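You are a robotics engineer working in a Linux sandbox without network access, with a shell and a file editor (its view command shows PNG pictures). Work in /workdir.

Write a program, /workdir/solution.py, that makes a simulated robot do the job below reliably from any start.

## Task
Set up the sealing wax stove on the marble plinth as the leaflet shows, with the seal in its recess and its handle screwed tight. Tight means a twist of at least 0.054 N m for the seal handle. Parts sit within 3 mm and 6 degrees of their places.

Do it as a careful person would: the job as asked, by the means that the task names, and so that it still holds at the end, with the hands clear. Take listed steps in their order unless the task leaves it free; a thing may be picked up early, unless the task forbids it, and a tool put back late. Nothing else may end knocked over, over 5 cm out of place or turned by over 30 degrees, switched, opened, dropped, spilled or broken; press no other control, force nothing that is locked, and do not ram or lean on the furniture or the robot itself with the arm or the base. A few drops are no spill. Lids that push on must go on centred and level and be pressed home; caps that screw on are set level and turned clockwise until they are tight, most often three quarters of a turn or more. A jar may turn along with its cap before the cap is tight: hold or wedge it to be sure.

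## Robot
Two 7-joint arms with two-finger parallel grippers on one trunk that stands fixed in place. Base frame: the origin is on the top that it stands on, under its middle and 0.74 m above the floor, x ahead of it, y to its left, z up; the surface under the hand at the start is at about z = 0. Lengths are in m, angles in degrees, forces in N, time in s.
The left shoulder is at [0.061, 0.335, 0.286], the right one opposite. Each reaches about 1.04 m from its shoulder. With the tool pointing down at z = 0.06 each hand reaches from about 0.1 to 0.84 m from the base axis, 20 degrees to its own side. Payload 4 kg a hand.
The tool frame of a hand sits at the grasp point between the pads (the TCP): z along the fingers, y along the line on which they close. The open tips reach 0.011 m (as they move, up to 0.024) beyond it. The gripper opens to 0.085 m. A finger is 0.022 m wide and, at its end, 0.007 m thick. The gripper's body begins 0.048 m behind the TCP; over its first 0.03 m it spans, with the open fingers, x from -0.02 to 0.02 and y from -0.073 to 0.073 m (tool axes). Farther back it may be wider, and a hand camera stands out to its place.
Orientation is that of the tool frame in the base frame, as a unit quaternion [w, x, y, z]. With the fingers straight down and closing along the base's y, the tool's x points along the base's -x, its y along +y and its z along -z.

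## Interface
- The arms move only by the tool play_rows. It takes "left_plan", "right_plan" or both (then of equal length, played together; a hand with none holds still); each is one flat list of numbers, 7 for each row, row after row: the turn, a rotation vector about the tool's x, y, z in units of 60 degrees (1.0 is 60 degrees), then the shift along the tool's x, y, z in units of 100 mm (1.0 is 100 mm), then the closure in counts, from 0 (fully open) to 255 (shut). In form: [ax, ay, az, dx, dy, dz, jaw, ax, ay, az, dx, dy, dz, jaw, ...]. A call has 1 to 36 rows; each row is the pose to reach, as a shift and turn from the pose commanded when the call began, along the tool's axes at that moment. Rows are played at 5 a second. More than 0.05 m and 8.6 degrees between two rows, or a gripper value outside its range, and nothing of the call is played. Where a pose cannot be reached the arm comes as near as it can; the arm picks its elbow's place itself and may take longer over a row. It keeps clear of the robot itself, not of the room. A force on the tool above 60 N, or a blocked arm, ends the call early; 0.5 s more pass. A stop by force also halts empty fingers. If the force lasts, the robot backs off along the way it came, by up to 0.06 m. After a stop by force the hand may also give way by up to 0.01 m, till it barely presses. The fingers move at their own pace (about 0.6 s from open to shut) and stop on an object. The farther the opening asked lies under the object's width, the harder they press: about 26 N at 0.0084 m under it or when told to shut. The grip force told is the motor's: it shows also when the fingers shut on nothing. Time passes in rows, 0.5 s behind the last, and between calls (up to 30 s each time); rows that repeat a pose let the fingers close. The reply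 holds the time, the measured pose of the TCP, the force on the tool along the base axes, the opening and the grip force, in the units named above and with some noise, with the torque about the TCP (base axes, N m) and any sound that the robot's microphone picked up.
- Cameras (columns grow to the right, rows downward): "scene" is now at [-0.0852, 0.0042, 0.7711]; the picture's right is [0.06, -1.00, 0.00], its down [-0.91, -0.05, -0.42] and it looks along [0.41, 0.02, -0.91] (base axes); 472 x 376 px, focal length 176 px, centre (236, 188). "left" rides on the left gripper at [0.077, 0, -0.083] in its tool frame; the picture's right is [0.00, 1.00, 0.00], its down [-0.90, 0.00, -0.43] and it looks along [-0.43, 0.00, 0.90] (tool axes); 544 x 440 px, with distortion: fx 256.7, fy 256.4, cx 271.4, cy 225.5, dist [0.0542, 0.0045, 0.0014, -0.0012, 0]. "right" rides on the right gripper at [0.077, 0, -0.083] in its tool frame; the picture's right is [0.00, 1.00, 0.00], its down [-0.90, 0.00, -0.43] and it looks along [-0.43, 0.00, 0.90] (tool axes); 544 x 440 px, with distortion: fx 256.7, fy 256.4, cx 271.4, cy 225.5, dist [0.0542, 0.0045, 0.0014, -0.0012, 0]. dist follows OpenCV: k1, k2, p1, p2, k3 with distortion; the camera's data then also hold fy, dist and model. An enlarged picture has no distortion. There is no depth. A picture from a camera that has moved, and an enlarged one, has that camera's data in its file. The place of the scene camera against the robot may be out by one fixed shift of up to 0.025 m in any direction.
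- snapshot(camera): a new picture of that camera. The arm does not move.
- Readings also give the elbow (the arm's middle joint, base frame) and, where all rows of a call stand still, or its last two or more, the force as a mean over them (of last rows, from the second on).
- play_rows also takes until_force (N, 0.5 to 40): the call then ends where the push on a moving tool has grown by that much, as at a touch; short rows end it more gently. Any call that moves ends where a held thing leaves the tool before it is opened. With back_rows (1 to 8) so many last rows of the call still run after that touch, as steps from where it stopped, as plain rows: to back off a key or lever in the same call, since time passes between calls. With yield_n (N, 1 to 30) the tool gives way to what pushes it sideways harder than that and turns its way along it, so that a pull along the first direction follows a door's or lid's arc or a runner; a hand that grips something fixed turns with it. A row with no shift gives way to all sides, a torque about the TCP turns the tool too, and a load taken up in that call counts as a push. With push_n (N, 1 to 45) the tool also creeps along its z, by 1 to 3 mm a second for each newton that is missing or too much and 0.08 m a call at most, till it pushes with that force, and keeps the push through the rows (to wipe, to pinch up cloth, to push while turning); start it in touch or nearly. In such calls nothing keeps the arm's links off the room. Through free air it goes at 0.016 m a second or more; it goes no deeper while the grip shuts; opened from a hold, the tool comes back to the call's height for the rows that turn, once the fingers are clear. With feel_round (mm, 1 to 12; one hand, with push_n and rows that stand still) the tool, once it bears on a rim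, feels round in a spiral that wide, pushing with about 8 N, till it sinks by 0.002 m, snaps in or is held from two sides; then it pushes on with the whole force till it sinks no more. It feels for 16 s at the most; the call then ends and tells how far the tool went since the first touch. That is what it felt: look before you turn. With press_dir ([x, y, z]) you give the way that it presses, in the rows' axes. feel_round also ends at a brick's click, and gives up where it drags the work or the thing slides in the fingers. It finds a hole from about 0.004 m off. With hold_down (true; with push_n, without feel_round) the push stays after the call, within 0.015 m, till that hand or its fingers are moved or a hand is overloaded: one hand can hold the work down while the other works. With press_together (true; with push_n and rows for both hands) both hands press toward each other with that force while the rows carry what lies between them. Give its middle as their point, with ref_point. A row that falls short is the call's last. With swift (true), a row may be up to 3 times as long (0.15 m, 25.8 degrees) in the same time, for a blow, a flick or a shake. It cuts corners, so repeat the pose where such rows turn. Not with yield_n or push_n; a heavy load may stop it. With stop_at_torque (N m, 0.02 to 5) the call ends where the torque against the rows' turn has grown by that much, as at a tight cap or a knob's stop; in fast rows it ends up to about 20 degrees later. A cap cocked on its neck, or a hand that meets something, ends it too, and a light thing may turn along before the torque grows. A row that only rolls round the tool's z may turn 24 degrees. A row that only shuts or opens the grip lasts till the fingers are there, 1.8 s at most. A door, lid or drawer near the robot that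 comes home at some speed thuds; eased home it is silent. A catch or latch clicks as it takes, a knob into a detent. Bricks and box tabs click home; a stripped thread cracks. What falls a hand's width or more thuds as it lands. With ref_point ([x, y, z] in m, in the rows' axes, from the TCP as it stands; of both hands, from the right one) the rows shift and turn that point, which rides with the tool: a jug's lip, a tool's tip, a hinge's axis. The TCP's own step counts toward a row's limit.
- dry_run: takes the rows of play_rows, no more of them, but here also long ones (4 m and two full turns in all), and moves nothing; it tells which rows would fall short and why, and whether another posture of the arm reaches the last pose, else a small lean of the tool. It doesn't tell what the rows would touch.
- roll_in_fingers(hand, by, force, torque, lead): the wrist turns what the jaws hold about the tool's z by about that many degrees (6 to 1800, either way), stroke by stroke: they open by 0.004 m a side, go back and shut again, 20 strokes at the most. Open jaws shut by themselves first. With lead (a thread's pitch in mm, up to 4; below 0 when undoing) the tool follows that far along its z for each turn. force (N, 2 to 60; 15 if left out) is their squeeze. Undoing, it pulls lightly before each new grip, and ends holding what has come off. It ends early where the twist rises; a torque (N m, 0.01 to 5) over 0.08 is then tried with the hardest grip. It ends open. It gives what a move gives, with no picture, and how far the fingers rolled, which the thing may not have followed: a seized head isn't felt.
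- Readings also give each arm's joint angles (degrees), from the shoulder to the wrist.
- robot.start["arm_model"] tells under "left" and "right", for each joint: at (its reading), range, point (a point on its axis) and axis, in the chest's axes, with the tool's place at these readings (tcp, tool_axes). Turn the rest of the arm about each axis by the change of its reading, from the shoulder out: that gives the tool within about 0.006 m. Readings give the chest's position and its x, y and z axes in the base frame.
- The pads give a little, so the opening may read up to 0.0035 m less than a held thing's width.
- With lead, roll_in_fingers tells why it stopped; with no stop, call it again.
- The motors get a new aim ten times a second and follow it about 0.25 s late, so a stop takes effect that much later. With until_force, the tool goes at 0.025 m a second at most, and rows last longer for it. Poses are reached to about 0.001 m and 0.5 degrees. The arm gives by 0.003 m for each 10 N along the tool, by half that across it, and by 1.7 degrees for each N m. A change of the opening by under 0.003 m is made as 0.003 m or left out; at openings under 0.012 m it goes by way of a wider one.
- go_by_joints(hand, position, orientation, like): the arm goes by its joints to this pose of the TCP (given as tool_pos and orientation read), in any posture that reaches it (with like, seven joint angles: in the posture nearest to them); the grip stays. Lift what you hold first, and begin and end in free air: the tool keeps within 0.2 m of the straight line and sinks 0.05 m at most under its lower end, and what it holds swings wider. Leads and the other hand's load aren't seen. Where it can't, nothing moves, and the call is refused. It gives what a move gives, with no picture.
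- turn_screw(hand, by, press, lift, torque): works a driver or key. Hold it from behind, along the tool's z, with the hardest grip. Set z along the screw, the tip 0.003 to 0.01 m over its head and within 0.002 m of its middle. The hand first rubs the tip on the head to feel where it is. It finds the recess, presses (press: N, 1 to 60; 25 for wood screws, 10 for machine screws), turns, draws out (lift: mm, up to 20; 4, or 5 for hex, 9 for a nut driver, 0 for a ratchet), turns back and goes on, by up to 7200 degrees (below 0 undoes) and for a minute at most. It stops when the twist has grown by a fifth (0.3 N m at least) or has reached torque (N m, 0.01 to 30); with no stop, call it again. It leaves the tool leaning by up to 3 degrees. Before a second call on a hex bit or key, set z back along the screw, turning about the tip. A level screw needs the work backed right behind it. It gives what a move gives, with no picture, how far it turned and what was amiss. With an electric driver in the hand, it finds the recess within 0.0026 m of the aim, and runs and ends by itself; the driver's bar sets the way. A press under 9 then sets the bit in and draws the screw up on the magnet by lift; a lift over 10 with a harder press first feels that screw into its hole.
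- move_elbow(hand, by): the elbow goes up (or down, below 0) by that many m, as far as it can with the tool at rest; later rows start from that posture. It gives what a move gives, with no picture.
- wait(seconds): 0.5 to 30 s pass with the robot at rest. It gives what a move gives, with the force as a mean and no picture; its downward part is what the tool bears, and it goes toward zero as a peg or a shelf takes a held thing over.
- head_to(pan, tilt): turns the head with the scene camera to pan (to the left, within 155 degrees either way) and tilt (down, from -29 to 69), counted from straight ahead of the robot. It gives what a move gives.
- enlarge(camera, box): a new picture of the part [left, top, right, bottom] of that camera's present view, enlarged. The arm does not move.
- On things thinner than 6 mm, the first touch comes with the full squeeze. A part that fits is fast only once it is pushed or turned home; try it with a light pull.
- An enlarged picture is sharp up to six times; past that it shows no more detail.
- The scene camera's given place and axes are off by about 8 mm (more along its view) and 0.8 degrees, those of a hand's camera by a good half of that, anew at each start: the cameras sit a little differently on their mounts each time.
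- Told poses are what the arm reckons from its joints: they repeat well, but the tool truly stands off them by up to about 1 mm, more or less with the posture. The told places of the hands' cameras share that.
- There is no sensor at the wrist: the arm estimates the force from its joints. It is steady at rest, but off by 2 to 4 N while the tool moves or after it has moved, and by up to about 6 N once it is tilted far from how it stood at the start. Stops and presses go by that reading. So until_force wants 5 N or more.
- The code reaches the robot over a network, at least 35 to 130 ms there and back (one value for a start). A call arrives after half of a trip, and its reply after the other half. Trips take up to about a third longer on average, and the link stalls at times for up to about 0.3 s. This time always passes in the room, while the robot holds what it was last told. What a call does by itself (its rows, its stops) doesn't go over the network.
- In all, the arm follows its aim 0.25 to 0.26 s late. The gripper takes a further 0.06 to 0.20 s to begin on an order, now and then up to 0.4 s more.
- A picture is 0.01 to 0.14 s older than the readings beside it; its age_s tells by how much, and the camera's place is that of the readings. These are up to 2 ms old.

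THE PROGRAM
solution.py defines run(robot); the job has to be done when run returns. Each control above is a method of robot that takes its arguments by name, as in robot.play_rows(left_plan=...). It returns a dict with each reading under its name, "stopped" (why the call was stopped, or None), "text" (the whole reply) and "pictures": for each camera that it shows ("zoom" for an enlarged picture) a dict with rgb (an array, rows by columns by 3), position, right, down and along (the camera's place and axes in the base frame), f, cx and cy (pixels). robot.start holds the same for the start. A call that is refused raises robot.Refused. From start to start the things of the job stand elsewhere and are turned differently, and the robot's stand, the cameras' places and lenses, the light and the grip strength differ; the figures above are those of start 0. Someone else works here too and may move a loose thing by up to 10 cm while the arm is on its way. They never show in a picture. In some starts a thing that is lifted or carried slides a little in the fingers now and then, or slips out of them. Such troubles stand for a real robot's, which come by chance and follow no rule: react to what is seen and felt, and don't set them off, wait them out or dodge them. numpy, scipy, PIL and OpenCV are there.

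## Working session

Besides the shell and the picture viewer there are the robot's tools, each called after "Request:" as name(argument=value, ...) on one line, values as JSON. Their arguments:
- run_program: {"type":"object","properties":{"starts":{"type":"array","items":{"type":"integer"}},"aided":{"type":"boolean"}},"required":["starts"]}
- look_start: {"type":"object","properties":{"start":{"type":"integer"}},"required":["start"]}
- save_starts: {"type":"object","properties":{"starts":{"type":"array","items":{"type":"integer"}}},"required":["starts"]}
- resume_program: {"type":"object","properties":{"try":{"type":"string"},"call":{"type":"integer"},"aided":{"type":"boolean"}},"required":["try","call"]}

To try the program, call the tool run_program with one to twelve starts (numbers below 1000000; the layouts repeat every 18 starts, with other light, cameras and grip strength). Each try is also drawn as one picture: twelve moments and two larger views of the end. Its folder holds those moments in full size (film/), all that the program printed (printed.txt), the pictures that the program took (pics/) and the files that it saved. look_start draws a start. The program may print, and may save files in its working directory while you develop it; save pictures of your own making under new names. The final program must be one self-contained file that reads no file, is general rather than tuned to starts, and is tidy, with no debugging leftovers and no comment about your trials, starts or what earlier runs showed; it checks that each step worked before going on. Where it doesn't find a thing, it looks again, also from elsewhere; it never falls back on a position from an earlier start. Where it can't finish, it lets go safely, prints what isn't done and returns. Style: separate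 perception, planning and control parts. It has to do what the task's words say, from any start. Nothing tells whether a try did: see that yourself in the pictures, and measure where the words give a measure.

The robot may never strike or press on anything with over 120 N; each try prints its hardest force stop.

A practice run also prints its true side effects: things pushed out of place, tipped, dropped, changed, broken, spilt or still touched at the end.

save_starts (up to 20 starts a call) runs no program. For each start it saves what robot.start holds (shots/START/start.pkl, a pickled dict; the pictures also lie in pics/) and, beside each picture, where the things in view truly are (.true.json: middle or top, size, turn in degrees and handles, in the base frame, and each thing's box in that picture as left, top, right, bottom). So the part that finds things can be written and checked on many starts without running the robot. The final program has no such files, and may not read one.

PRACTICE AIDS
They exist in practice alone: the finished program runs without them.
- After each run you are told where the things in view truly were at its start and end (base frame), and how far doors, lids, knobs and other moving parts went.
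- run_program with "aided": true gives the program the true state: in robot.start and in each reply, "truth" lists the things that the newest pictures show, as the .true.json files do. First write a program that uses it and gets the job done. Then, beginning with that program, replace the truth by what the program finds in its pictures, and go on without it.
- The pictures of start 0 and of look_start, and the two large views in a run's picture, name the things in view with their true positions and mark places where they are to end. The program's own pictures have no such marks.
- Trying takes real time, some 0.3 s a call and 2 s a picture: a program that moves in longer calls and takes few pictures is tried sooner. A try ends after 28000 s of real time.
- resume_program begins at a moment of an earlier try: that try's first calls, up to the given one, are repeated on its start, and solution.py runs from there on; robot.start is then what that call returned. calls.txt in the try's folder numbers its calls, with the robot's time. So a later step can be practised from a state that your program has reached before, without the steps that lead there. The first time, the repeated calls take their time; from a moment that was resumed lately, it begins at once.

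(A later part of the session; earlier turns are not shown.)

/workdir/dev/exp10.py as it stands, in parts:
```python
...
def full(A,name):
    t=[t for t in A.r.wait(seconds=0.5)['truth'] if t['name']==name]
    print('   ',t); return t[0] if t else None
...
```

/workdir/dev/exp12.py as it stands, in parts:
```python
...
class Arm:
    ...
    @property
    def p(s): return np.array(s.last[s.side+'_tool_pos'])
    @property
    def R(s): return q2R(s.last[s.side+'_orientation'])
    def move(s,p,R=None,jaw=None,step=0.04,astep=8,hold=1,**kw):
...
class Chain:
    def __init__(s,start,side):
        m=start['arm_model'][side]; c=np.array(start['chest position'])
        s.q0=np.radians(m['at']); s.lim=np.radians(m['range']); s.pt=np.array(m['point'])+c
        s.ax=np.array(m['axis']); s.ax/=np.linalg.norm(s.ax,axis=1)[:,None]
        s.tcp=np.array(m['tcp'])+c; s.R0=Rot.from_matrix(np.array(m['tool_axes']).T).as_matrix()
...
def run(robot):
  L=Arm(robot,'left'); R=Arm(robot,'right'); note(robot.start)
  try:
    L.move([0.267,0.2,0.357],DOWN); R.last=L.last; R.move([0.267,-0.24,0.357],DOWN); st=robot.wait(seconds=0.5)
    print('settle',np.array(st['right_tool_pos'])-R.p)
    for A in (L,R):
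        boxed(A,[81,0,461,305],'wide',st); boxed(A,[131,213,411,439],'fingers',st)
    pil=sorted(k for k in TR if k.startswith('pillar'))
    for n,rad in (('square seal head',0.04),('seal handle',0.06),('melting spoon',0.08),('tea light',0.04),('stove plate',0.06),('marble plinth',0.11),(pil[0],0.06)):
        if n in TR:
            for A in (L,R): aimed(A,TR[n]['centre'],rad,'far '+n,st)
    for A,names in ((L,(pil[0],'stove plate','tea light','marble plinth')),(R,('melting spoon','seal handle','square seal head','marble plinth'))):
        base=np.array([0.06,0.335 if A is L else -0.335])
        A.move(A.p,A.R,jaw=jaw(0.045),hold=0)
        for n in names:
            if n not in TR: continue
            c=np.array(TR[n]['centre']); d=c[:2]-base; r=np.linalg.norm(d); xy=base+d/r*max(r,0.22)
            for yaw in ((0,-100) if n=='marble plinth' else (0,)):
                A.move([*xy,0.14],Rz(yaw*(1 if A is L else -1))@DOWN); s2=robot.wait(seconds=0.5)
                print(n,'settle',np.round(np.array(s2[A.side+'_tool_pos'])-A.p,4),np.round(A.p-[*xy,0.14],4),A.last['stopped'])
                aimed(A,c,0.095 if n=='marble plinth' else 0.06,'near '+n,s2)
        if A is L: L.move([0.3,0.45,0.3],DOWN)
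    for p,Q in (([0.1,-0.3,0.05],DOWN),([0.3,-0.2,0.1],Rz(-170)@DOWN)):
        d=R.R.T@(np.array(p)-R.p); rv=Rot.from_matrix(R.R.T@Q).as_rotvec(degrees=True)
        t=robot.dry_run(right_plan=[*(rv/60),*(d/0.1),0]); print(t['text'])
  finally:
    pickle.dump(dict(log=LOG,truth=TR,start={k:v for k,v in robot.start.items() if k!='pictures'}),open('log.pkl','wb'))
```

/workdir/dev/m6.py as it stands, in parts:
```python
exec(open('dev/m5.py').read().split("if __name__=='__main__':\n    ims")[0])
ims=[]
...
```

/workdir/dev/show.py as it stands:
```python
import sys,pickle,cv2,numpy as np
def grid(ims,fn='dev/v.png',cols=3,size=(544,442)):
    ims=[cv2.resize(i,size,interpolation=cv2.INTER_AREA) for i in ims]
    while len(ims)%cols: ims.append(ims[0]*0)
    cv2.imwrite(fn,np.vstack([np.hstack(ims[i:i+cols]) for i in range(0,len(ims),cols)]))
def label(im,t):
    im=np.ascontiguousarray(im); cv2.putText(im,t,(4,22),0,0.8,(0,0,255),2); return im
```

View /workdir/dev/v.png

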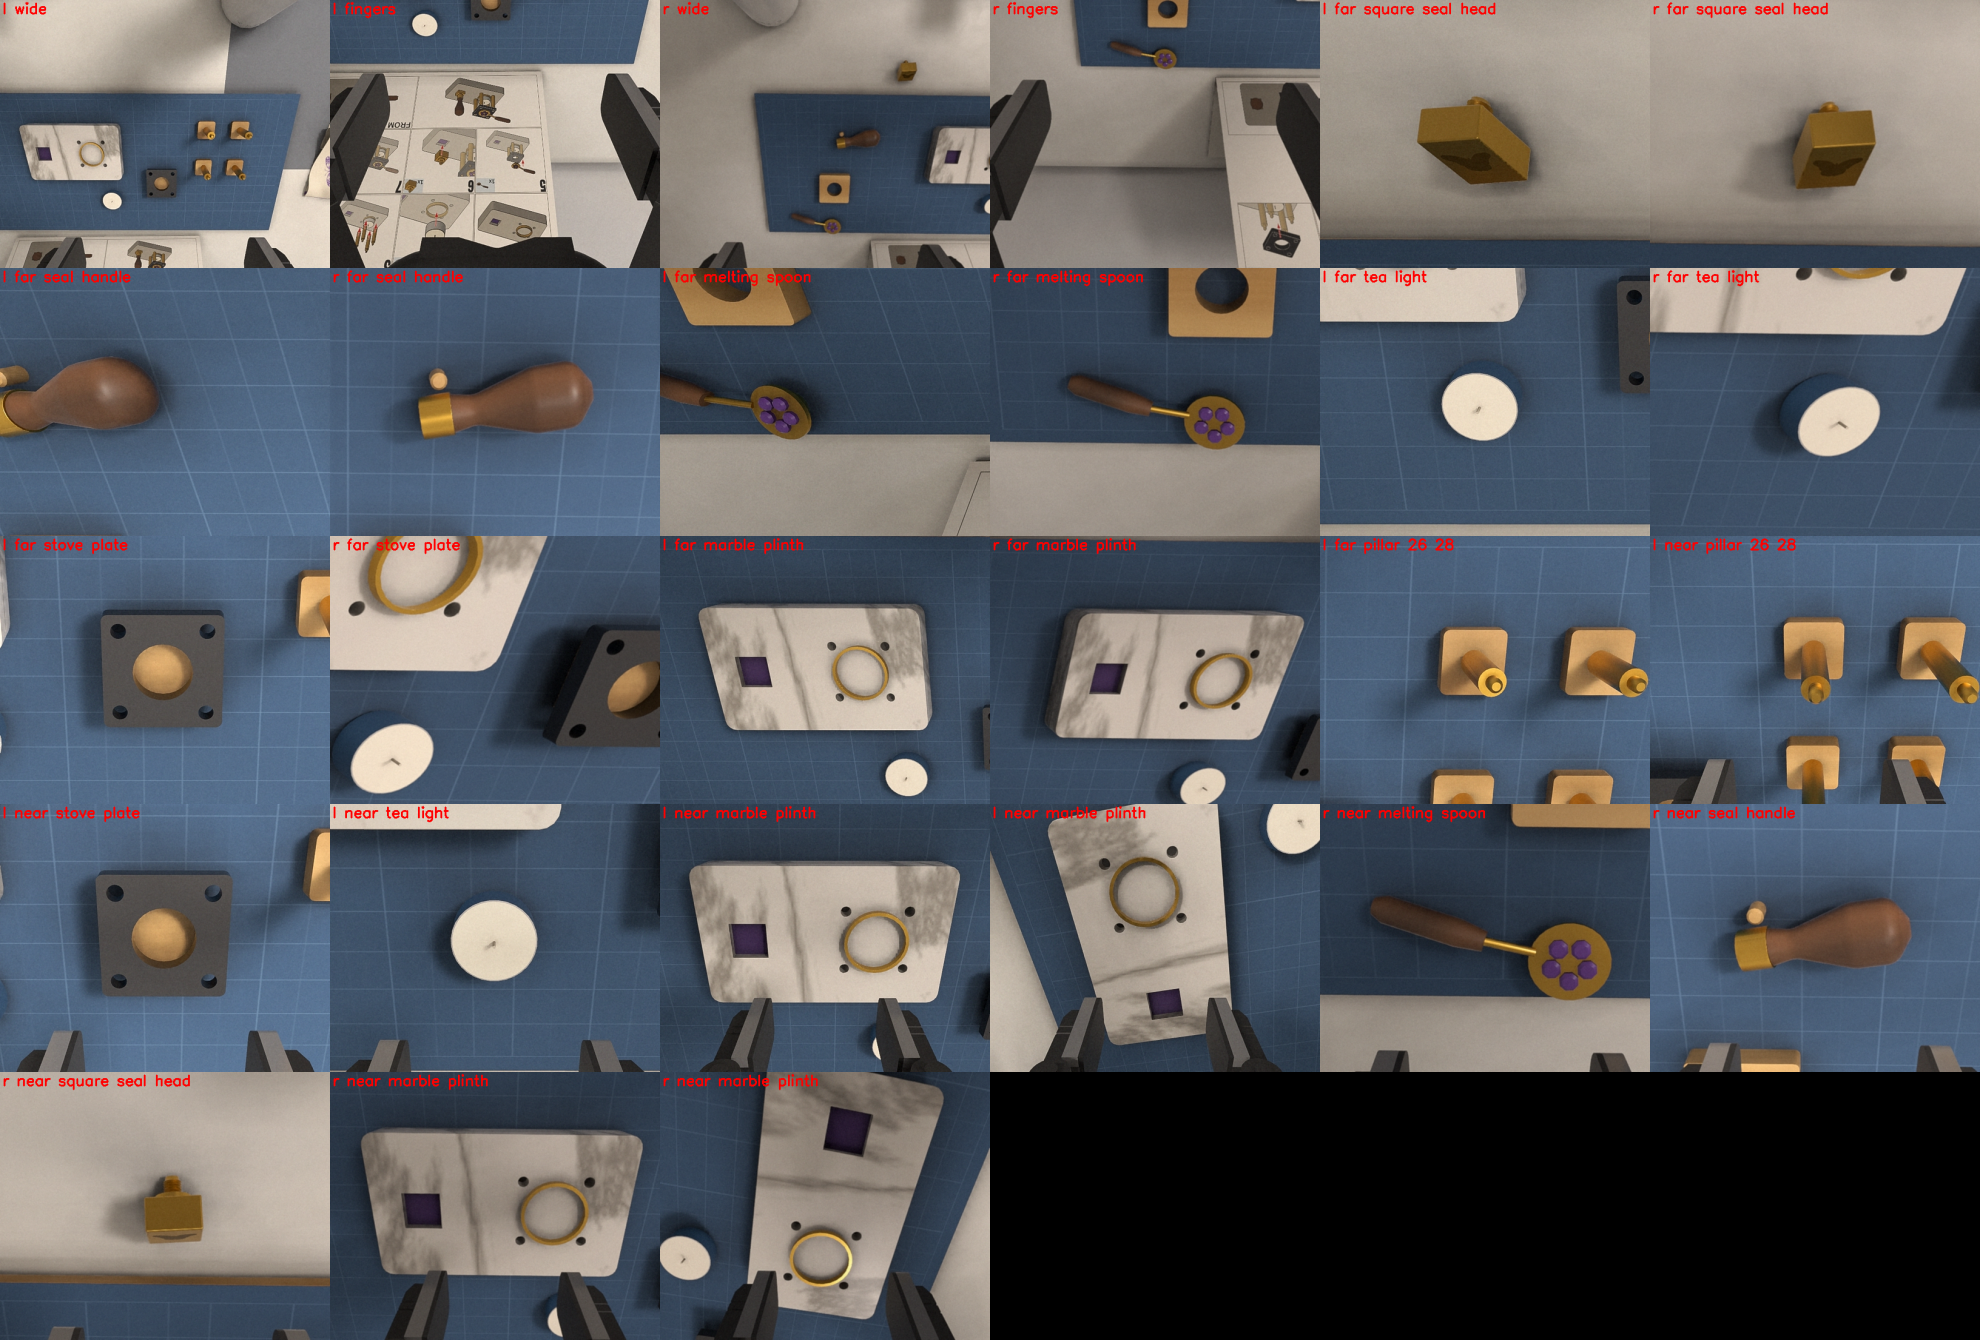

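```bash
cd /workdir; cat > src/10_geometry.py <<'E'
"""Sets up the sealing wax stove as its leaflet shows.

The file has five parts: shapes, perception, planning, control and the job itself.
Lengths are in metres (shape tables in millimetres), angles in degrees, poses 4 x 4 matrices.
"""
from collections import namedtuple
from dataclasses import dataclass, field
from functools import cached_property, lru_cache
from itertools import islice, product

import cv2
import numpy as np
from scipy.spatial.transform import Rotation

MM = 1e-3
X, Y, Z = np.eye(3)


# ======================================================================================
# Shapes: poses, solids, and the things of the job
# ======================================================================================

def shift(offset):
    pose = np.eye(4)
    pose[:3, 3] = offset
    return pose


def at(x, y, z):
    return shift(np.array([x, y, z]) * MM)


def turn(axis, degrees=1.0):
    """The pose that turns about axis by degrees times the length of axis."""
    pose = np.eye(4)
    pose[:3, :3] = cv2.Rodrigues(np.radians(np.asarray(axis, float) * degrees))[0]
    return pose


def turn_about(point, axis, degrees=1.0):
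    return shift(point) @ turn(axis, degrees) @ shift(-np.asarray(point))


def inverse(pose):
    result = np.eye(4)
    result[:3, :3] = pose[:3, :3].T
    result[:3, 3] = -pose[:3, 3] @ pose[:3, :3]
    return result


def carry(pose, points):
    return points @ pose[:3, :3].T + pose[:3, 3]


def length(vectors):
    return np.sqrt(np.square(vectors).sum(-1))


def unit(vectors):
    return vectors / (length(vectors)[..., None] + 1e-12)


def angle_between(a, b):
    return np.degrees(np.arccos(np.clip((unit(a) * unit(b)).sum(-1), -1, 1)))


def rotation_vector(pose):
    return Rotation.from_matrix(pose[..., :3, :3]).as_rotvec(degrees=True)


def heading(vector):
    return np.degrees(np.arctan2(vector[..., 1], vector[..., 0]))


def wrap(degrees, period=360.0):
    return (degrees + period / 2) % period - period / 2


def aligning(a, b):
    """The axis and angle of the least turn that brings direction a onto direction b."""
    axis = np.cross(a, b)
    if length(axis) < 1e-9:
        axis = np.cross(a, X if abs(a[0]) < 0.9 else Y)
    return unit(axis), angle_between(a, b)


def spread(low, high, spacing):
    """The middles of equal cells, about spacing long, between low and high."""
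    count = max(1, round((high - low) / spacing))
    return low + (np.arange(count) + 0.5) * (high - low) / count


def span(low, high, spacing):
    """Equal steps, spacing long at most, from low to high."""
    return np.linspace(low, high, int(np.ceil((high - low) / spacing)) + 1)


class Solid:
    """A simple body within a shape. An edge point has a tangent and the normals of two faces."""

    def __init__(self, colour, frame):
        self.colour, self.frame, self.into = colour, frame, inverse(frame)

    def distance(self, points):
        return self.own_distance(carry(self.into, points))

    def edges(self, eye):
        points, *directions = self.own_edges(carry(self.into, eye))
        return [carry(self.frame, points)] + [d @ self.frame[:3, :3].T for d in directions]

    def surface(self, spacing):
        points = self.own_surface(spacing)
        return carry(self.frame, points)


def outside(a, b):
    """The distance from a corner's two faces, given the signed distance from each."""
    return np.where((a > 0) & (b > 0), np.hypot(a, b), np.maximum(a, b))


class Round(Solid):
    """A body turned about its z, from (z, radius) pairs."""

    def __init__(self, colour, profile, frame=np.eye(4)):
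        super().__init__(colour, frame)
        self.z, self.r = np.array(profile, float).T * MM

    def own_distance(self, p):
        radial = np.hypot(p[..., 0], p[..., 1]) - np.interp(p[..., 2], self.z, self.r)
        return outside(radial, np.maximum(self.z[0] - p[..., 2], p[..., 2] - self.z[-1]))

    def side(self, z, phi):
        """Points of the turned side, with the slope's direction and the normal at them."""
        k = np.clip(np.searchsorted(self.z, z) - 1, 0, len(self.z) - 2)
        slope = (np.diff(self.r) / np.diff(self.z))[k][:, None]
        out = np.stack([np.cos(phi), np.sin(phi), 0 * phi], 1)
        points = out * np.interp(z, self.z, self.r)[:, None] + np.outer(z, Z)
        return points, unit(out * slope + Z), unit(out - slope * Z)

    @cached_property
    def rims(self):
        rims = []
        for end, face in ((0, -Z), (-1, Z)):
            count = int(np.clip(self.r[end] / MM * 3, 10, 48))
            phi = spread(0, 2 * np.pi, 2 * np.pi / count)
            points, _, normals = self.side(np.full(count, self.z[end]), phi)
            rims.append((points, unit(np.cross(Z, normals)), normals, np.tile(face, (count, 1))))
        return [np.vstack(column) for column in zip(*rims)]

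    def own_edges(self, eye):
        z = spread(self.z[0], self.z[-1], 2 * MM)
        radius = np.interp(z, self.z, self.r)
        slope = (np.interp(z + 1e-6, self.z, self.r) - radius) / 1e-6
        cosine = (radius + slope * (eye[2] - z)) / (np.hypot(eye[0], eye[1]) + 1e-9)
        z, half = z[abs(cosine) < 0.9], np.arccos(cosine[abs(cosine) < 0.9])
        points, tangents, normals = self.side(np.r_[z, z], np.arctan2(eye[1], eye[0]) + np.r_[half, -half])
        lean = 0.01 * unit(eye - points)
        limbs = (points, tangents, normals + lean, normals - lean)
        return [np.vstack(pair) for pair in zip(self.rims, limbs)]

    def own_surface(self, spacing):
        rings = [(z, np.interp(z, self.z, self.r)) for z in np.union1d(self.z, span(*self.z[[0, -1]], spacing))]
        rings += [(self.z[end], r) for end in (0, -1) for r in spread(0, self.r[end], spacing)]
        return np.array([(r * np.cos(phi), r * np.sin(phi), z) for z, r in rings
                         for phi in spread(0, 2 * np.pi, min(spacing / r, np.pi / 4))])


class Block(Solid):
    """A box about the origin of its frame, with the edges along its z rounded."""

    def __init__(self, colour, size, frame, rounding=0.0):
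        super().__init__(colour, frame)
        self.half, self.rounding = np.array(size, float) * MM / 2, rounding * MM

    def own_distance(self, p):
        x, y = (abs(p[..., k]) - self.half[k] + self.rounding for k in (0, 1))
        return outside(outside(x, y) - self.rounding, abs(p[..., 2]) - self.half[2])

    @cached_property
    def creases(self):
        rows = []
        for along, a, b in ((X, Y, Z), (Y, X, Z), (Z, X, Y))[:2 if self.rounding else 3]:
            reach = self.half @ along - self.rounding
            for sa, sb, t in product((-1, 1), (-1, 1), spread(-reach, reach, max(2 * MM, reach / 12))):
                rows.append(((sa * a + sb * b) * self.half + t * along, along, sa * a, sb * b))
        return list(np.array(rows).transpose(1, 0, 2))

    def own_edges(self, eye):
        return self.creases

    def own_surface(self, spacing):
        points = np.array(list(product(*(span(-half, half, spacing) for half in self.half))))
        points = points[(abs(points) > self.half - 1e-6).any(1)]
        core = np.clip(points[:, :2], self.rounding - self.half[:2], self.half[:2] - self.rounding)
        beyond = points[:, :2] - core
        points[:, :2] = core + unit(beyond) * np.minimum(length(beyond), self.rounding)[:, None]
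        return points


@dataclass(eq=False)
class Shape:
    """Solids less holes.

    order: how often it repeats about its z (0: every turn looks alike).
    mark: the colour that gives it away in a picture, with that patch's middle and radius.
    rests: the (tilt about y, spin about z) pairs in which it may lie, upright first.
    """
    name: str
    solids: list
    holes: list = field(default_factory=list)
    order: int = 1
    mark: tuple = None
    rests: tuple = ((0, 0),)

    def distance(self, points):
        result = np.min([solid.distance(points) for solid in self.solids], 0)
        for hole in self.holes:
            result = np.maximum(result, -hole.distance(points))
        return result

    @cached_property
    def skin(self):
        """Points all over the surface, closer together on the smaller solids."""
        sizes = [length(np.ptp(solid.surface(1.0), axis=0)) for solid in self.solids]
        return np.vstack([solid.surface(max(4 * MM, size / 12)) for solid, size in zip(self.solids, sizes)])

    @cached_property
    def middle(self):
        return (self.skin.min(0) + self.skin.max(0)) / 2

    @cached_property
    def radius(self):
        return length(self.skin - self.middle).max()

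    def hides(self, points, eye):
        """Which of the points this shape hides from eye."""
        rays = unit(eye - points)
        return self.distance(points[:, None] + rays[:, None] * RAY_STEPS[:, None]).min(1) < -0.1 * MM

    def edges(self, eye):
        """The edge points that show from eye: points, tangents, outward, colours, on the outline."""
        columns = []
        for solid in self.solids + self.holes:
            points, tangents, first, second = solid.edges(eye)
            hollow = solid in self.holes
            first = -first if hollow else first
            facing = [np.einsum("ij,ij->i", normal, eye - points) > 0 for normal in (first, second)]
            shown = facing[1] & (second[:, 2] ** 2 > 0.9) if hollow else facing[0] | facing[1]
            colours = np.full(len(points), solid.colour)
            columns.append([c[shown] for c in (points, tangents, first + second, colours, facing[0] != facing[1])])
        columns = [np.concatenate(column) for column in zip(*columns)]
        shown = ~self.hides(columns[0], eye)
        return [column[shown] for column in columns]


RAY_STEPS = np.r_[0.5, 1, 2, 3.5, np.arange(5, 30, 3), np.arange(32, 115, 6)] * MM
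BLUE, WHITE, DARK, BRASS, WOOD, TAN, PURPLE, MIRROR = range(8)

# The plinth's own frame: x runs from the ring to the recess, z = 0 is its underside.
RING_X, RECESS_X, PLINTH_TOP = -35, 52, 24
CORNERS = [(-21, -21), (-21, 21), (21, 21), (21, -21)]
ALONG_MINUS_X = turn(Y, -90)

BOARD = Shape("board", [Block(BLUE, (280, 800, 11), at(0, 0, 5.5))], order=2)
HOLDER = Shape("pillar holder", [Block(TAN, (30, 30, 12), at(0, 0, 6), 3)],
               [Round(TAN, [(2, 3.4), (12, 3.4)])], order=4, mark=(TAN, (0, 0, 12), 15))
STAND = Shape("plate stand", [Block(TAN, (36, 36, 12), at(0, 0, -6), 3)], order=4)
REST = Shape("spoon rest", [Block(TAN, (60, 60, 12), at(0, 0, 6), 3)],
             [Round(TAN, [(0, 14.4), (12, 14.4)])], order=4, mark=(TAN, (0, 0, 12), 30))
PEG = Shape("peg", [Round(TAN, [(0, 3.5), (13, 3.5)])], order=0, mark=(TAN, (0, 0, 11), 4))

PLINTH = Shape(
    "plinth",
    [Block(WHITE, (170, 100, 24), at(0, 0, 12), 8),
     Round(BRASS, [(24, 21.8), (29, 21.8)], at(RING_X, 0, 0)),
     Block(PURPLE, (24.9, 24.9, 0.1), at(RECESS_X, 0, 17.95))],
    [Round(BRASS, [(24, 19.6), (29, 19.6)], at(RING_X, 0, 0)),
     Block(WHITE, (24.9, 24.9, 6), at(RECESS_X, 0, 21))]
    + [Round(WHITE, [(14, 3.4), (24, 3.4)], at(RING_X + x, y, 0)) for x, y in CORNERS],
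    mark=(WHITE, (0, 0, 24), 55))
TEA_LIGHT = Shape(
    "tea light",
    [Round(MIRROR, [(0, 19), (15.9, 18.99)]), Round(WHITE, [(15.9, 19), (16, 19)])],
    order=0, mark=(WHITE, (0, 0, 16), 19), rests=((0, 0), (90, 0)))
PILLAR = Shape(
    "pillar",
    [Round(BRASS, [(0, 2), (1.5, 3), (9, 3)]), Round(BRASS, [(9, 6), (57, 6)]),
     Round(BRASS, [(57, 3), (64.5, 3), (66, 2)])],
    order=0, mark=(BRASS, (0, 0, 33), 9), rests=((0, 0), (90, 0)))
PLATE = Shape(
    "plate", [Block(DARK, (58, 58, 8), at(0, 0, 4), 4)],
    [Round(DARK, [(0, 14.4), (8, 14.4)])] + [Round(DARK, [(0, 3.74), (8, 3.74)], at(x, y, 0)) for x, y in CORNERS],
    order=4, mark=(DARK, (0, 0, 8), 30), rests=((0, 0), (15, 0)))
SPOON = Shape(
    "spoon",
    [Round(BRASS, [(-9.1, 7.9), (-5.2, 12.2), (0, 13.6)]), Round(BRASS, [(0, 18), (2.1, 18)]),
     Round(BRASS, [(0, 1.9), (22.8, 1.9)], at(-16, 0, 2.3) @ turn(Y, -74.7)),
     Round(WOOD, [(37.7, 4.5), (50, 6.2), (82.8, 6.2), (88, 4)], at(0, 0, 8.7) @ ALONG_MINUS_X)],
    mark=(WOOD, (-63, 0, 8.7), 10), rests=((0, 0), (-9, 0), (-17, 0), (170, 180)))
HEAD = Shape(
    "seal head",
    [Block(BRASS, (24, 24, 14), at(0, 0, 7)), Round(BRASS, [(14, 8.3), (17, 8.3)]),
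     Round(BRASS, [(17, 4.15), (25.8, 4.15), (27, 3)])],
    order=4, mark=(BRASS, (0, 0, 9), 13), rests=((0, 0), (20, 45), (35, 0), (65, 0), (90, 0), (125, 0)))
HANDLE = Shape(
    "seal handle",
    [Round(BRASS, [(0, 9.3), (13.9, 9.3)]),
     Round(WOOD, [(13.9, 8.5), (24, 6.2), (32, 8.7), (40, 11.2), (48, 14.1), (56, 14.45), (62, 14.45),
                  (66, 14.1), (70, 11.2), (75, 3.9)])],
    order=0, mark=(WOOD, (0, 0, 52), 15), rests=((0, 0), (76, 0), (84, 0), (96, 0)))


def tip_reach(gap):
    """How far the finger tips stand beyond the tool's point; they swing forward as they close."""
    return (11 + np.sqrt(57 ** 2 - (gap / MM / 2 - 5) ** 2) - np.sqrt(57 ** 2 - 37.5 ** 2)) * MM


def pads(gap):
    half, tip = gap / MM / 2, tip_reach(gap) / MM
    return [Block(DARK, (22, 39, 7.5), at(0, side * (half + 3.75), tip - 19.5) @ turn(X, 90), 4) for side in (-1, 1)]


def fingers(gap):
    half, tip = gap / MM / 2, tip_reach(gap) / MM
    links = [(Block(DARK, (18, 9, 34), at(0, side * (half + 10), tip - 24)),
              Block(DARK, (36, 38, 20), at(0, side * (half + 14), tip - 51))) for side in (-1, 1)]
    return pads(gap) + [link for pair in links for link in pair]


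PALM = [Block(DARK, (38, 146, 58), at(0, 0, -77)), Round(DARK, [(-190, 42), (-106, 38)]),
        Round(DARK, [(-330, 48), (-190, 46)]), Block(DARK, (26, 34, 38), at(-44, 0, -104)),
        Block(DARK, (66, 40, 44), at(68, 0, -104)), Block(DARK, (50, 90, 32), at(56, 0, -158))]


@lru_cache(maxsize=None)
def hand(gap_mm):
    """The hand with its camera and wrist in the tool frame, for an opening in whole millimetres."""
    return Shape("hand", fingers(gap_mm * MM) + PALM)


@dataclass(eq=False)
class Thing:
    """A shape at a pose. views are the pictures in which it has been seen there."""
    shape: Shape
    pose: np.ndarray
    views: list = field(default_factory=list)

    @property
    def middle(self):
        return carry(self.pose, self.shape.middle)

    @property
    def bottom(self):
        return carry(self.pose, self.shape.skin)[:, 2].min()

    def distance(self, points):
        return self.shape.distance(carry(inverse(self.pose), points))
E
cat > src/20_perception.py <<'E'


# ======================================================================================
# Perception: fitting the shapes to the edges in the hand cameras' pictures
# ======================================================================================

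# Tones are (brightness, red over blue, green over both) as logarithms, counted from the board's blue.
TONES = {
    BLUE: ((-2.0, -0.5, -0.12), (0.9, 0.28, 0.12)),
    WHITE: ((0.2, 0.33, -0.10), (3.0, 0.92, 0.10)),
    DARK: ((-3.0, 0.25, -0.12), (0.3, 0.85, 0.10)),
    BRASS: ((-2.0, 0.10, 0.11), (3.0, 4.00, 2.00)),
    WOOD: ((-2.0, 0.85, -0.16), (0.7, 1.90, 0.04)),
    TAN: ((0.0, 0.90, 0.02), (3.0, 1.70, 0.17)),
    PURPLE: ((-2.0, -0.2, -2.00), (1.0, 0.90, -0.20)),
    MIRROR: ((-9.0, -9.0, -9.00), (9.0, 9.00, 9.00)),
}
TONE_SOFTNESS = np.array([0.4, 0.16, 0.06], np.float32)
CAMERA_MOUNT = at(77, 0, -83) @ turn(Y, -25.4) @ turn(Z, 90)
PICTURE_SIZE, PICTURE_MIDDLE = np.array([544, 440]), np.array([271.4, 225.5])
PICTURE_FOCAL, PICTURE_BULGE = 256.5, 0.0542

Edges = namedtuple("Edges", "points pixels normals colours outline weights")


def tones(rgb):
    red, green, blue = cv2.split(np.log(rgb + np.float32(4)))
    return cv2.merge([green, red - blue, green - (red + blue) / 2])


def board_blue(rgb):
    """The tone of the board in a picture of which it fills a good part."""
    all_tones = tones(cv2.blur(rgb.astype(np.float32), (3, 3))).reshape(-1, 3)
    return np.median(all_tones[all_tones[:, 1] < np.percentile(all_tones[:, 1], 8) + 0.15], 0)


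def sample(image, pixels):
    flat = pixels.astype(np.float32).reshape(len(pixels), -1, 2)
    values = cv2.remap(image, flat, None, cv2.INTER_LINEAR, borderMode=cv2.BORDER_REPLICATE)
    return values.reshape(pixels.shape[:-1] + image.shape[2:])


def contrast(a, b):
    """How plainly two colours differ, from 0 to 1."""
    difference = length(a - b) / (length(a + b) / 2 + 30)
    return difference ** 2 / (difference ** 2 + 0.1 ** 2)


@dataclass
class Camera:
    """What is learnt about a hand's camera: its pose on the tool and the board's tone in it."""
    mount: np.ndarray
    blue: np.ndarray = None

    def box(self, tool, point, radius):
        """The part of the picture that shows a ball about point, or None if that is out of view."""
        x, y, depth = carry(inverse(tool @ self.mount), point)
        if depth < 0.03:
            return None
        slant = np.array([x, y]) / depth
        middle = PICTURE_MIDDLE + PICTURE_FOCAL * slant * (1 + PICTURE_BULGE * slant @ slant)
        size = PICTURE_FOCAL * radius / depth
        if (middle < size / 2).any() or (middle > PICTURE_SIZE - size / 2).any():
            return None
        half = np.clip(size * (1 + slant @ slant / 2), 37, 180) * np.array([1.23, 1])
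        middle = np.clip(middle, half + 1, PICTURE_SIZE - half - 1)
        return [*(middle - half), *(middle + half)]


class View:
    """An enlarged picture, with the pose of the camera that took it."""

    def __init__(self, picture, camera, tool, gap=None):
        self.pose = tool @ camera.mount
        self.eye, self.into = self.pose[:3, 3], inverse(self.pose)
        self.focal, self.centre = float(picture["f"]), np.array([picture["cx"], picture["cy"]], float)
        self.rgb = cv2.GaussianBlur(picture["rgb"].astype(np.float32), (0, 0), 0.8)
        self.size, self.blue, self.maps = np.array(self.rgb.shape[1::-1]), camera.blue, {}
        self.open = np.ones(self.rgb.shape[:2], np.uint8)
        for solid in fingers(gap) + PALM[:1] if gap is not None else []:
            corners = self.project(carry(tool, solid.surface(1.0)))
            cv2.fillConvexPoly(self.open, cv2.convexHull(corners.astype(np.int32)), 0)
        self.open = cv2.erode(self.open, np.ones((7, 7), np.uint8))

    def project(self, points):
        local = carry(self.into, points)
        return self.focal * local[..., :2] / np.maximum(local[..., 2:], 0.01) + self.centre

    def onto_level(self, pixels, height):
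        """Where the rays of the pixels meet a level."""
        slant = (np.asarray(pixels) - self.centre) / self.focal
        rays = slant @ self.pose[:3, :2].T + self.pose[:3, 2]
        return self.eye + rays * (height - self.eye[2]) / np.minimum(rays[..., 2:], -0.05)

    def scale(self, point):
        """Pixels a metre at this point."""
        return self.focal / max(carry(self.into, point)[2], 0.01)

    def shows(self, pixels):
        column, row = np.clip(pixels, 0, self.size - 1).astype(int).T
        return ((pixels > 2) & (pixels < self.size - 3)).all(1) & (self.open[row, column] > 0)

    def likeness(self, colour):
        """How much each pixel looks like the colour, from 0 to 1."""
        if colour not in self.maps:
            low, high = np.array(TONES[colour], np.float32)
            tone = tones(self.rgb) - self.blue
            inside = np.minimum(tone - low, high - tone) / TONE_SOFTNESS
            self.maps[colour] = np.clip(inside.min(2) + 0.5, 0, 1).astype(np.float32)
        return self.maps[colour]

    def own_colour(self, colours, pixels):
        result = np.zeros(pixels.shape[:-1], np.float32)
        for colour in set(colours):
            result[colours == colour] = sample(self.likeness(colour), pixels[colours == colour])
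        return result

    def edges(self, shape, pose, others=()):
        """The shape's edge points that should show in this picture."""
        points, tangents, outward, colours, outline = shape.edges(carry(inverse(pose), self.eye))
        points, tangents, outward = carry(pose, points), tangents @ pose[:3, :3].T, outward @ pose[:3, :3].T
        pixels = self.project(points)
        along, out = (self.project(points + MM * d) - pixels for d in (tangents, outward))
        normals = unit(along[:, ::-1] * [1, -1])
        normals *= np.where((normals * out).sum(1) < 0, -1, 1)[:, None]
        middle, shown = carry(pose, shape.middle), self.shows(pixels)
        for other in others:
            if length(other.middle - middle) < other.shape.radius + shape.radius + 0.06:
                into = inverse(other.pose)
                shown[shown] = ~other.shape.hides(carry(into, points[shown]), carry(into, self.eye))
        foreshortening = np.minimum(length(along) / (self.scale(middle) * MM), 1)
        weights = foreshortening * np.where(outline, 1, 0.4) * np.where(colours == MIRROR, 0.3, 1)
        return Edges(*(c[shown] for c in (points, pixels, normals, colours, outline, weights)))

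    def evidence(self, edges, pixels, side):
        """How well each edge point is borne out at the pixels, looking side pixels to either side."""
        step = side * edges.normals[:, None]
        inner, outer = pixels - step, pixels + step
        own, other = self.own_colour(edges.colours, inner), self.own_colour(edges.colours, outer)
        colour = own * (1 - 0.5 * other * edges.outline[:, None])
        return contrast(sample(self.rgb, inner), sample(self.rgb, outer)) * (0.1 + 0.9 * colour)

    def slide(self, shape, pose, reach, others=()):
        """The best score of the shape when moved across the picture by up to reach, and that move."""
        edges, scale = self.edges(shape, pose, others), self.scale(carry(pose, shape.middle))
        if len(edges.points) < 12:
            return 0.0, np.zeros(3)
        edges = Edges(*(column[::1 + len(edges.points) // 130] for column in edges))
        side = max(1.5, min(0.06 * shape.radius, reach / 2) * scale)
        steps = side * np.arange(-(count := int(reach * scale / side + 0.5)), count + 1)
        moves = np.stack(np.meshgrid(steps, steps), -1).reshape(-1, 2)
        scores = edges.weights @ self.evidence(edges, edges.pixels[:, None] + moves, side)
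        scores *= (1 - 0.05 * (length(moves) / (reach * scale)) ** 2) / (edges.weights.sum() + 3)
        return scores.max(), self.pose[:3, :2] @ moves[scores.argmax()] / scale

    def nearest_edges(self, edges, reach):
        """For each edge point: how many pixels outward the picture's edge lies, and how plain it is."""
        count, side = int(reach / 0.6) + 2, 1.2
        offsets = 0.6 * np.arange(-count, count + 1)
        pixels = edges.pixels[:, None] + offsets[:, None] * edges.normals[:, None]
        across, along = side * edges.normals[:, None], 1.5 * edges.normals[:, None, ::-1] * [1, -1]
        inner, outer = (sum(sample(self.rgb, pixels + sign * across + k * along) for k in (-1, 0, 1)) / 3
                        for sign in (-1, 1))
        slope = length(inner - outer)
        peak = (slope[:, 1:-1] >= slope[:, :-2]) & (slope[:, 1:-1] > slope[:, 2:])
        plain = np.sqrt(contrast(inner, outer) * self.evidence(edges, pixels, 3.0))[:, 1:-1] * peak
        best = (plain * np.exp(-(offsets[1:-1] / reach) ** 2)).argmax(1)
        rows = np.arange(len(best))
        before, top, after = (slope[rows, best + k] for k in range(3))
        fine = np.clip((before - after) / (2 * (before - 2 * top + after) - 1e-6), -0.5, 0.5)
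        return offsets[best + 1] + 0.6 * fine, plain[rows, best]

    def support(self, shape, pose, others=()):
        """The share of the shape's edges that the picture shows where they should be."""
        edges = self.edges(shape, pose, others)
        if len(edges.points) < 12:
            return None
        near = max(1.0, 0.45 * MM * self.scale(carry(pose, shape.middle)))
        offsets, plain = self.nearest_edges(edges, 2 * near)
        return edges.weights @ (plain * np.exp(-(offsets / near) ** 2 / 2)) / (edges.weights.sum() + 3)


Fit = namedtuple("Fit", "pose support")


def fit(shape, guess, views, slack, reach=0.0, others=(), axes=np.eye(3)):
    """The pose near guess at which the shape's edges lie on those in the views.

    slack says how far the pose is likely to lie from guess: along the three axes (mm) and about
    them (degrees). All views but the last may be off by a shift of their own, as the arm is.
    """
    pose, start = guess, carry(guess, shape.middle)
    shifts = np.array([view.slide(shape, guess, reach, others)[1] if reach else np.zeros(3) for view in views])
    pose, shifts = shift(shifts[-1]) @ pose, shifts - shifts[-1]
    stiffness = np.kron(np.eye(2), axes.T) / (np.asarray(slack) * np.repeat([MM, np.pi / 180], 3))[:, None]
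    count = 3 + 3 * len(views)
    for width in np.array([2.2, 1.6, 1.1, 0.8, 0.6, 0.5]) * MM * (1 + shape.radius / 0.05):
        middle, sights = carry(pose, shape.middle), []
        for k, view in enumerate(views):
            edges = view.edges(shape, shift(shifts[k]) @ pose, others)
            if len(edges.points) >= 12:
                pixels = max(2.0, width * view.scale(middle))
                offsets, plain = view.nearest_edges(edges, pixels)
                gradient = np.stack([((view.project(edges.points + 1e-5 * axis) - edges.pixels) * edges.normals).sum(1)
                                     for axis in (X, Y, Z)], 1) / 1e-5
                rows = np.zeros((len(offsets), count + 3))
                rows[:, :6] = np.hstack([gradient, np.cross(edges.points - middle - shifts[k], gradient)])
                rows[:, 6 + 3 * k:9 + 3 * k] = gradient
                weights = edges.weights * plain * 60 / (edges.weights.sum() + 30)
                sights.append((rows[:, :count], offsets, weights, pixels / 3))
        prior = np.eye(count) / (1.5 * MM)
        prior[:6, :6] = stiffness
        strayed = np.r_[middle - start, np.radians(rotation_vector(pose @ inverse(guess))), shifts[:-1].ravel()]
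        step = np.zeros(count)
        for softness in (2, 1.4, 1, 1):
            normal, pull = prior.T @ prior, -prior.T @ prior @ strayed
            for rows, offsets, weights, noise in sights:
                weighted = rows.T * weights / (1 + ((offsets - rows @ step) / (softness * noise)) ** 2) ** 2
                normal, pull = normal + weighted @ rows, pull + weighted @ offsets
            step = np.linalg.solve(normal, pull)
        pose = shift(step[:3]) @ turn_about(middle, np.degrees(step[3:6])) @ pose
        shifts[:-1] += step[6:].reshape(-1, 3)
    supports = [view.support(shape, shift(offset) @ pose, others) for view, offset in zip(views, shifts)]
    return Fit(pose, [support or 0.0 for support in supports])


def calibrate(picture, camera, gap):
    """The camera's true pose on the tool, from where the open finger pads show in its picture."""
    view = View(picture, camera, np.eye(4))
    shape = Shape("pads", pads(gap))
    guesses = [shift(depth * MM * view.pose[:3, 2]) for depth in range(-12, 13, 3)]
    guess = max(guesses, key=lambda pose: view.slide(shape, pose, 10 * MM)[0])
    found = fit(shape, guess, [view], (10, 10, 10, 0.5, 0.5, 0.5), 10 * MM)
    return inverse(found.pose) @ camera.mount, found.support[0]
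E
cat > dev/env.py <<'E'
import sys,pickle,cv2,numpy as np,glob,time
sys.path.insert(0,'/workdir/dev')
from show import *
def load(*names):
    g={'__name__':'sol'}
    import types
    m=types.ModuleType('sol'); sys.modules['sol']=m
    for f in sorted(glob.glob('/workdir/src/*.py')):
        if not names or any(n in f for n in names): exec(compile(open(f).read(),f,'exec'),m.__dict__)
    return m
S=load('10_','20_')
globals().update({k:v for k,v in S.__dict__.items() if not k.startswith('__')})
def toolpose(st,side):
    q=st[side+'_orientation']; T=shift(st[side+'_tool_pos']); T[:3,:3]=Rotation.from_quat([*q[1:],q[0]]).as_matrix(); return T
def toldcam(p):
    T=shift(p['position']); T[:3,:3]=np.array([p['right'],p['down'],p['along']]).T; return T
def draw(view,items,zoom=1,others=()):
    im=np.clip(view.rgb[...,::-1],0,255).astype(np.uint8); im=cv2.resize(im,None,fx=zoom,fy=zoom,interpolation=cv2.INTER_CUBIC)
    for shape,pose in items:
        e=view.edges(shape,pose,others)
        for u,o in zip(e.pixels,e.outline): cv2.circle(im,tuple(np.round(((u+0.5)*zoom-0.5)*16).astype(int).tolist()),18,(0,255,0) if o else (0,0,255),-1,cv2.LINE_AA,4)
    return im
np.set_printoptions(precision=2,suppress=True,linewidth=200)
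STARTS=[0,1,2,3,5,6,7,10,11,12,13,14]
def data(s): return pickle.load(open(f'/workdir/runs/012_start{s}/log.pkl','rb'))
E
cat > dev/t1.py <<'E'
from env import *
ims=[]
for s in STARTS:
    d=data(s)
    for side in ('left','right'):
        E=[e for e in d['log'] if e['side']==side]
        cam=Camera(CAMERA_MOUNT,board_blue(E[0]['pic']['rgb']))
        gap=E[1]['st'][side+'_finger_gap']
        t=time.time(); m,q=calibrate(E[1]['pic'],cam,gap); t=time.time()-t
        err=(m[:3,3]-CAMERA_MOUNT[:3,3])/MM; rot=rotation_vector(m@inverse(CAMERA_MOUNT))
        cam.mount=m; out=''
        tr=d['truth']['marble plinth']; P=shift([*tr['centre'][:2],0.011])@turn(Z,tr['yaw'])
        for e in E:
            if 'plinth' in e['name']:
                T=toolpose(e['st'],side); v=View(e['pic'],cam,T,e['st'][side+'_finger_gap'])
                f=fit(PLINTH,P,[v],(20,20,20,5,5,5),10*MM)
                dd=T[:3,:3].T@(carry(f.pose,np.array([0,0,0.024]))-carry(P,np.array([0,0,0.024])))/MM
                out+=f"| {e['name'][0]} {np.round(dd,1)} {(T[:3,:3].T@rotation_vector(f.pose@inverse(P)))[:2]} q{f.support[0]:.2f}"
        print(s,side[0],np.round(err,1),rot,'%.2f'%q,out)
        if s in (0,12,13): ims.append(draw(View(E[1]['pic'],cam,np.eye(4)),[(Shape('p',pads(gap)),np.eye(4))],2))
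print(t); grid(ims,cols=3,size=(660,536))
E
python3 dev/t1.py
```

```text
0 l [-1.2  1.  -1. ] [-0.21 -0.01 -0.37] 0.69 | f [ 0.9 -0.   1.2] [-0.11 -0.02] q0.80| n [0.2 0.5 0.7] [0.09 0.18] q0.79| n [ 0.2 -0.8  1. ] [0.23 0.1 ] q0.86
0 r [ 0.6 -3.7 -7.2] [0.58 0.06 0.13] 0.61 | f [ 0.8  1.6 -1.3] [-0.19  0.01] q0.82| n [0.  0.5 0.5] [-0.03  0.06] q0.81| n [-0.6  0.7  0.6] [-0.37 -0.1 ] q0.82
1 l [ 2.5 -2.2  1.9] [ 0.35 -0.06  0.04] 0.70 | f [0.4 0.3 2.3] [-0.12  0.09] q0.77| n [0.4 0.2 0.4] [0.05 0.27] q0.84| n [ 0.1 -0.   0.6] [-0.14  0.28] q0.87
1 r [-5.2  1.5  3.7] [-0.22  0.11 -0.11] 0.71 | f [-0.9  0.8  1.4] [-0.13 -0.65] q0.78| n [-0.4 -0.1  0.3] [0.04 0.01] q0.83| n [-0.1  0.   0.3] [-0.14  0.12] q0.85
2 l [ 0.  -0.  -3.7] [ 0.28  0.04 -0.51] 0.69 | f [0.2 0.  0.5] [-0.1  0.1] q0.79| n [-0.   0.  -0.1] [-0.22  0.18] q0.77| n [ 0.2 -0.1  0.2] [0.06 0.21] q0.83
2 r [ 6.2  0.1 -3.6] [0.08 0.05 0.06] 0.63 | f [0.6 1.4 1.7] [-1.06  0.12] q0.71| n [0.8 0.3 0.6] [-0.24  0.41] q0.74| n [-0.5  0.7  0.6] [-0.15 -0.03] q0.76
3 l [-7.9  1.6  4.2] [-0.08 -0.06 -0.11] 0.78 | f [-0.  -1.6 -1.6] [ 0.12 -0.13] q0.72| n [ 0.7 -1.7 -0.8] [0.32 0.07] q0.81| n [-0.7 -1.2 -1.5] [0.03 0.03] q0.83
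3 r [-4.   1.  -4.3] [-0.19 -0.    0.09] 0.69 | f [1.4 0.3 1.1] [ 0.11 -0.05] q0.80| n [0.5 0.1 0.2] [0.18 0.26] q0.82| n [ 0.6 -0.3  0.4] [-0.04  0.3 ] q0.83
5 l [-1.6  2.6 -3.3] [-0.05  0.02  0.05] 0.66 | f [-1.7  1.5  1.9] [-0.28  0.15] q0.71| n [0.3 0.4 0.5] [-0.24  0.22] q0.81| n [ 0.1 -0.3  0.8] [-0.13  0.11] q0.85
5 r [-1.5  0.7  4.4] [-0.37 -0.08 -0.15] 0.72 | f [-0.8  1.   7.4] [-2.81 -1.08] q0.57| n [ 0.6 -0.3 -0.2] [0.17 0.29] q0.81| n [ 0.8 -0.1  0. ] [0.05 0.45] q0.83
6 l [ 0.  -2.8  1.2] [-0.21  0.08  0.08] 0.73 | f [-0.9 -0.3  0.9] [ 0.01 -0.21] q0.79| n [-0.8  0.4  0.8] [-0.03 -0.13] q0.79| n [-0.2 -0.   0.5] [0.08 0.01] q0.87
6 r [ 5.2 -6.2 -6.1] [-0.05 -0.08 -0.  ] 0.58 | f [0.5 0.6 1. ] [-0.    0.07] q0.80| n [-0.1  0.5  0.2] [-0.    0.14] q0.82| n [-0.1 -0.1  0.3] [-0.    0.29] q0.85
7 l [-2.  -1.4 -0.8] [ 0.06  0.09 -0.16] 0.71 | f [ 1.5 -1.   0.8] [0.27 0.  ] q0.77| n [0.4 0.2 0.3] [0.07 0.08] q0.89| n [ 0.5 -0.5  0.2] [0.29 0.16] q0.88
7 r [-3.  -2.1 -0.5] [-0.09  0.06  0.27] 0.70 | f [-0.5  0.4 -0.1] [ 0.17 -0.32] q0.79| n [ 0.1  0.3 -0. ] [-0.03 -0.02] q0.88| n [-0.7  0.1 -0.1] [0.1  0.03] q0.87
10 l [-0.4 -1.8 -3.2] [ 0.37 -0.03 -0.29] 0.67 | f [ 0.7 -0.8  1.9] [-0.02  0.01] q0.73| n [-0.1 -0.3  0.6] [0.07 0.13] q0.84| n [-0.1  0.2  0.5] [-0.02  0.19] q0.86
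10 r [ 2.6  1.3 -3.1] [ 0.24  0.04 -0.3 ] 0.64 | f [0.8 0.2 0.2] [-0.05  0.11] q0.78| n [ 0.1 -0.4  0.2] [-0.    0.23] q0.81| n [ 0.9 -0.1  0. ] [-0.21  0.27] q0.79
11 l [ 1.1 -0.5 -3.3] [-0.17  0.04 -0.12] 0.68 | f [ 0.7 -0.1  0.9] [-0.08 -0.1 ] q0.82| n [ 0.6 -0.   0.6] [-0.08  0.01] q0.86| n [-0.  -0.6  0.5] [0.04 0.12] q0.86
11 r [-1.2 -3.1  4. ] [ 0.32  0.14 -0.33] 0.74 | f [-1.8 -0.6  0.8] [ 0.14 -0.09] q0.76| n [-0.3  0.1  0.1] [-0.   -0.14] q0.87| n [-0.5 -0.  -0.1] [ 0.24 -0.11] q0.81
12 l [-1.5  7.4 -1.9] [-0.14 -0.01 -0.07] 0.63 | f [ 1.9 -1.1  2.1] [0.12 0.06] q0.76| n [ 0.8 -0.4  0. ] [-0.06  0.08] q0.83| n [-0.5 -0.9  0.3] [-0.02  0.08] q0.81
12 r [-2.2  1.2  4.1] [ 0.09 -0.14 -0.  ] 0.73 | f [0.2 1.  5.5] [-1.47 -2.08] q0.70| n [0.5 0.  0.1] [0.06 0.31] q0.81| n [ 0.4 -0.3  0.2] [-0.15  0.28] q0.80
13 l [-2.1  1.4  8.3] [ 0.13  0.21 -0.31] 0.78 | f [0.4 0.3 0.5] [-0.14 -0.02] q0.70| n [-0.   0.8  0.8] [-0.13 -0.03] q0.81| n [ 0.6 -0.7  1. ] [0.13 0.1 ] q0.78
13 r [-3.9 -0.2 -0.3] [ 0.09  0.02 -0.21] 0.72 | f [1.3 1.2 0.3] [-0.01  0.11] q0.74| n [-0.   0.9 -0.3] [-0.14  0.1 ] q0.78| n [ 0.2 -0.5 -0.1] [-0.02  0.26] q0.81
14 l [1.4 5.9 4.3] [-0.02 -0.05 -0.22] 0.73 | f [ 0.3 -0.2  0.1] [-0.02  0.11] q0.74| n [-0.6 -0.9  0.2] [0.14 0.17] q0.81| n [-0.3  0.6 -0. ] [-0.09  0.26] q0.77
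14 r [1.  2.2 1.6] [-0.14 -0.02  0.25] 0.75 | f [2.3 0.8 0.3] [-0.06  0.18] q0.72| n [0.9 0.2 0.3] [-0.06  0.24] q0.80| n [-0.6  0.8  0.4] [-0.18  0.06] q0.83
0.04840445518493652
```

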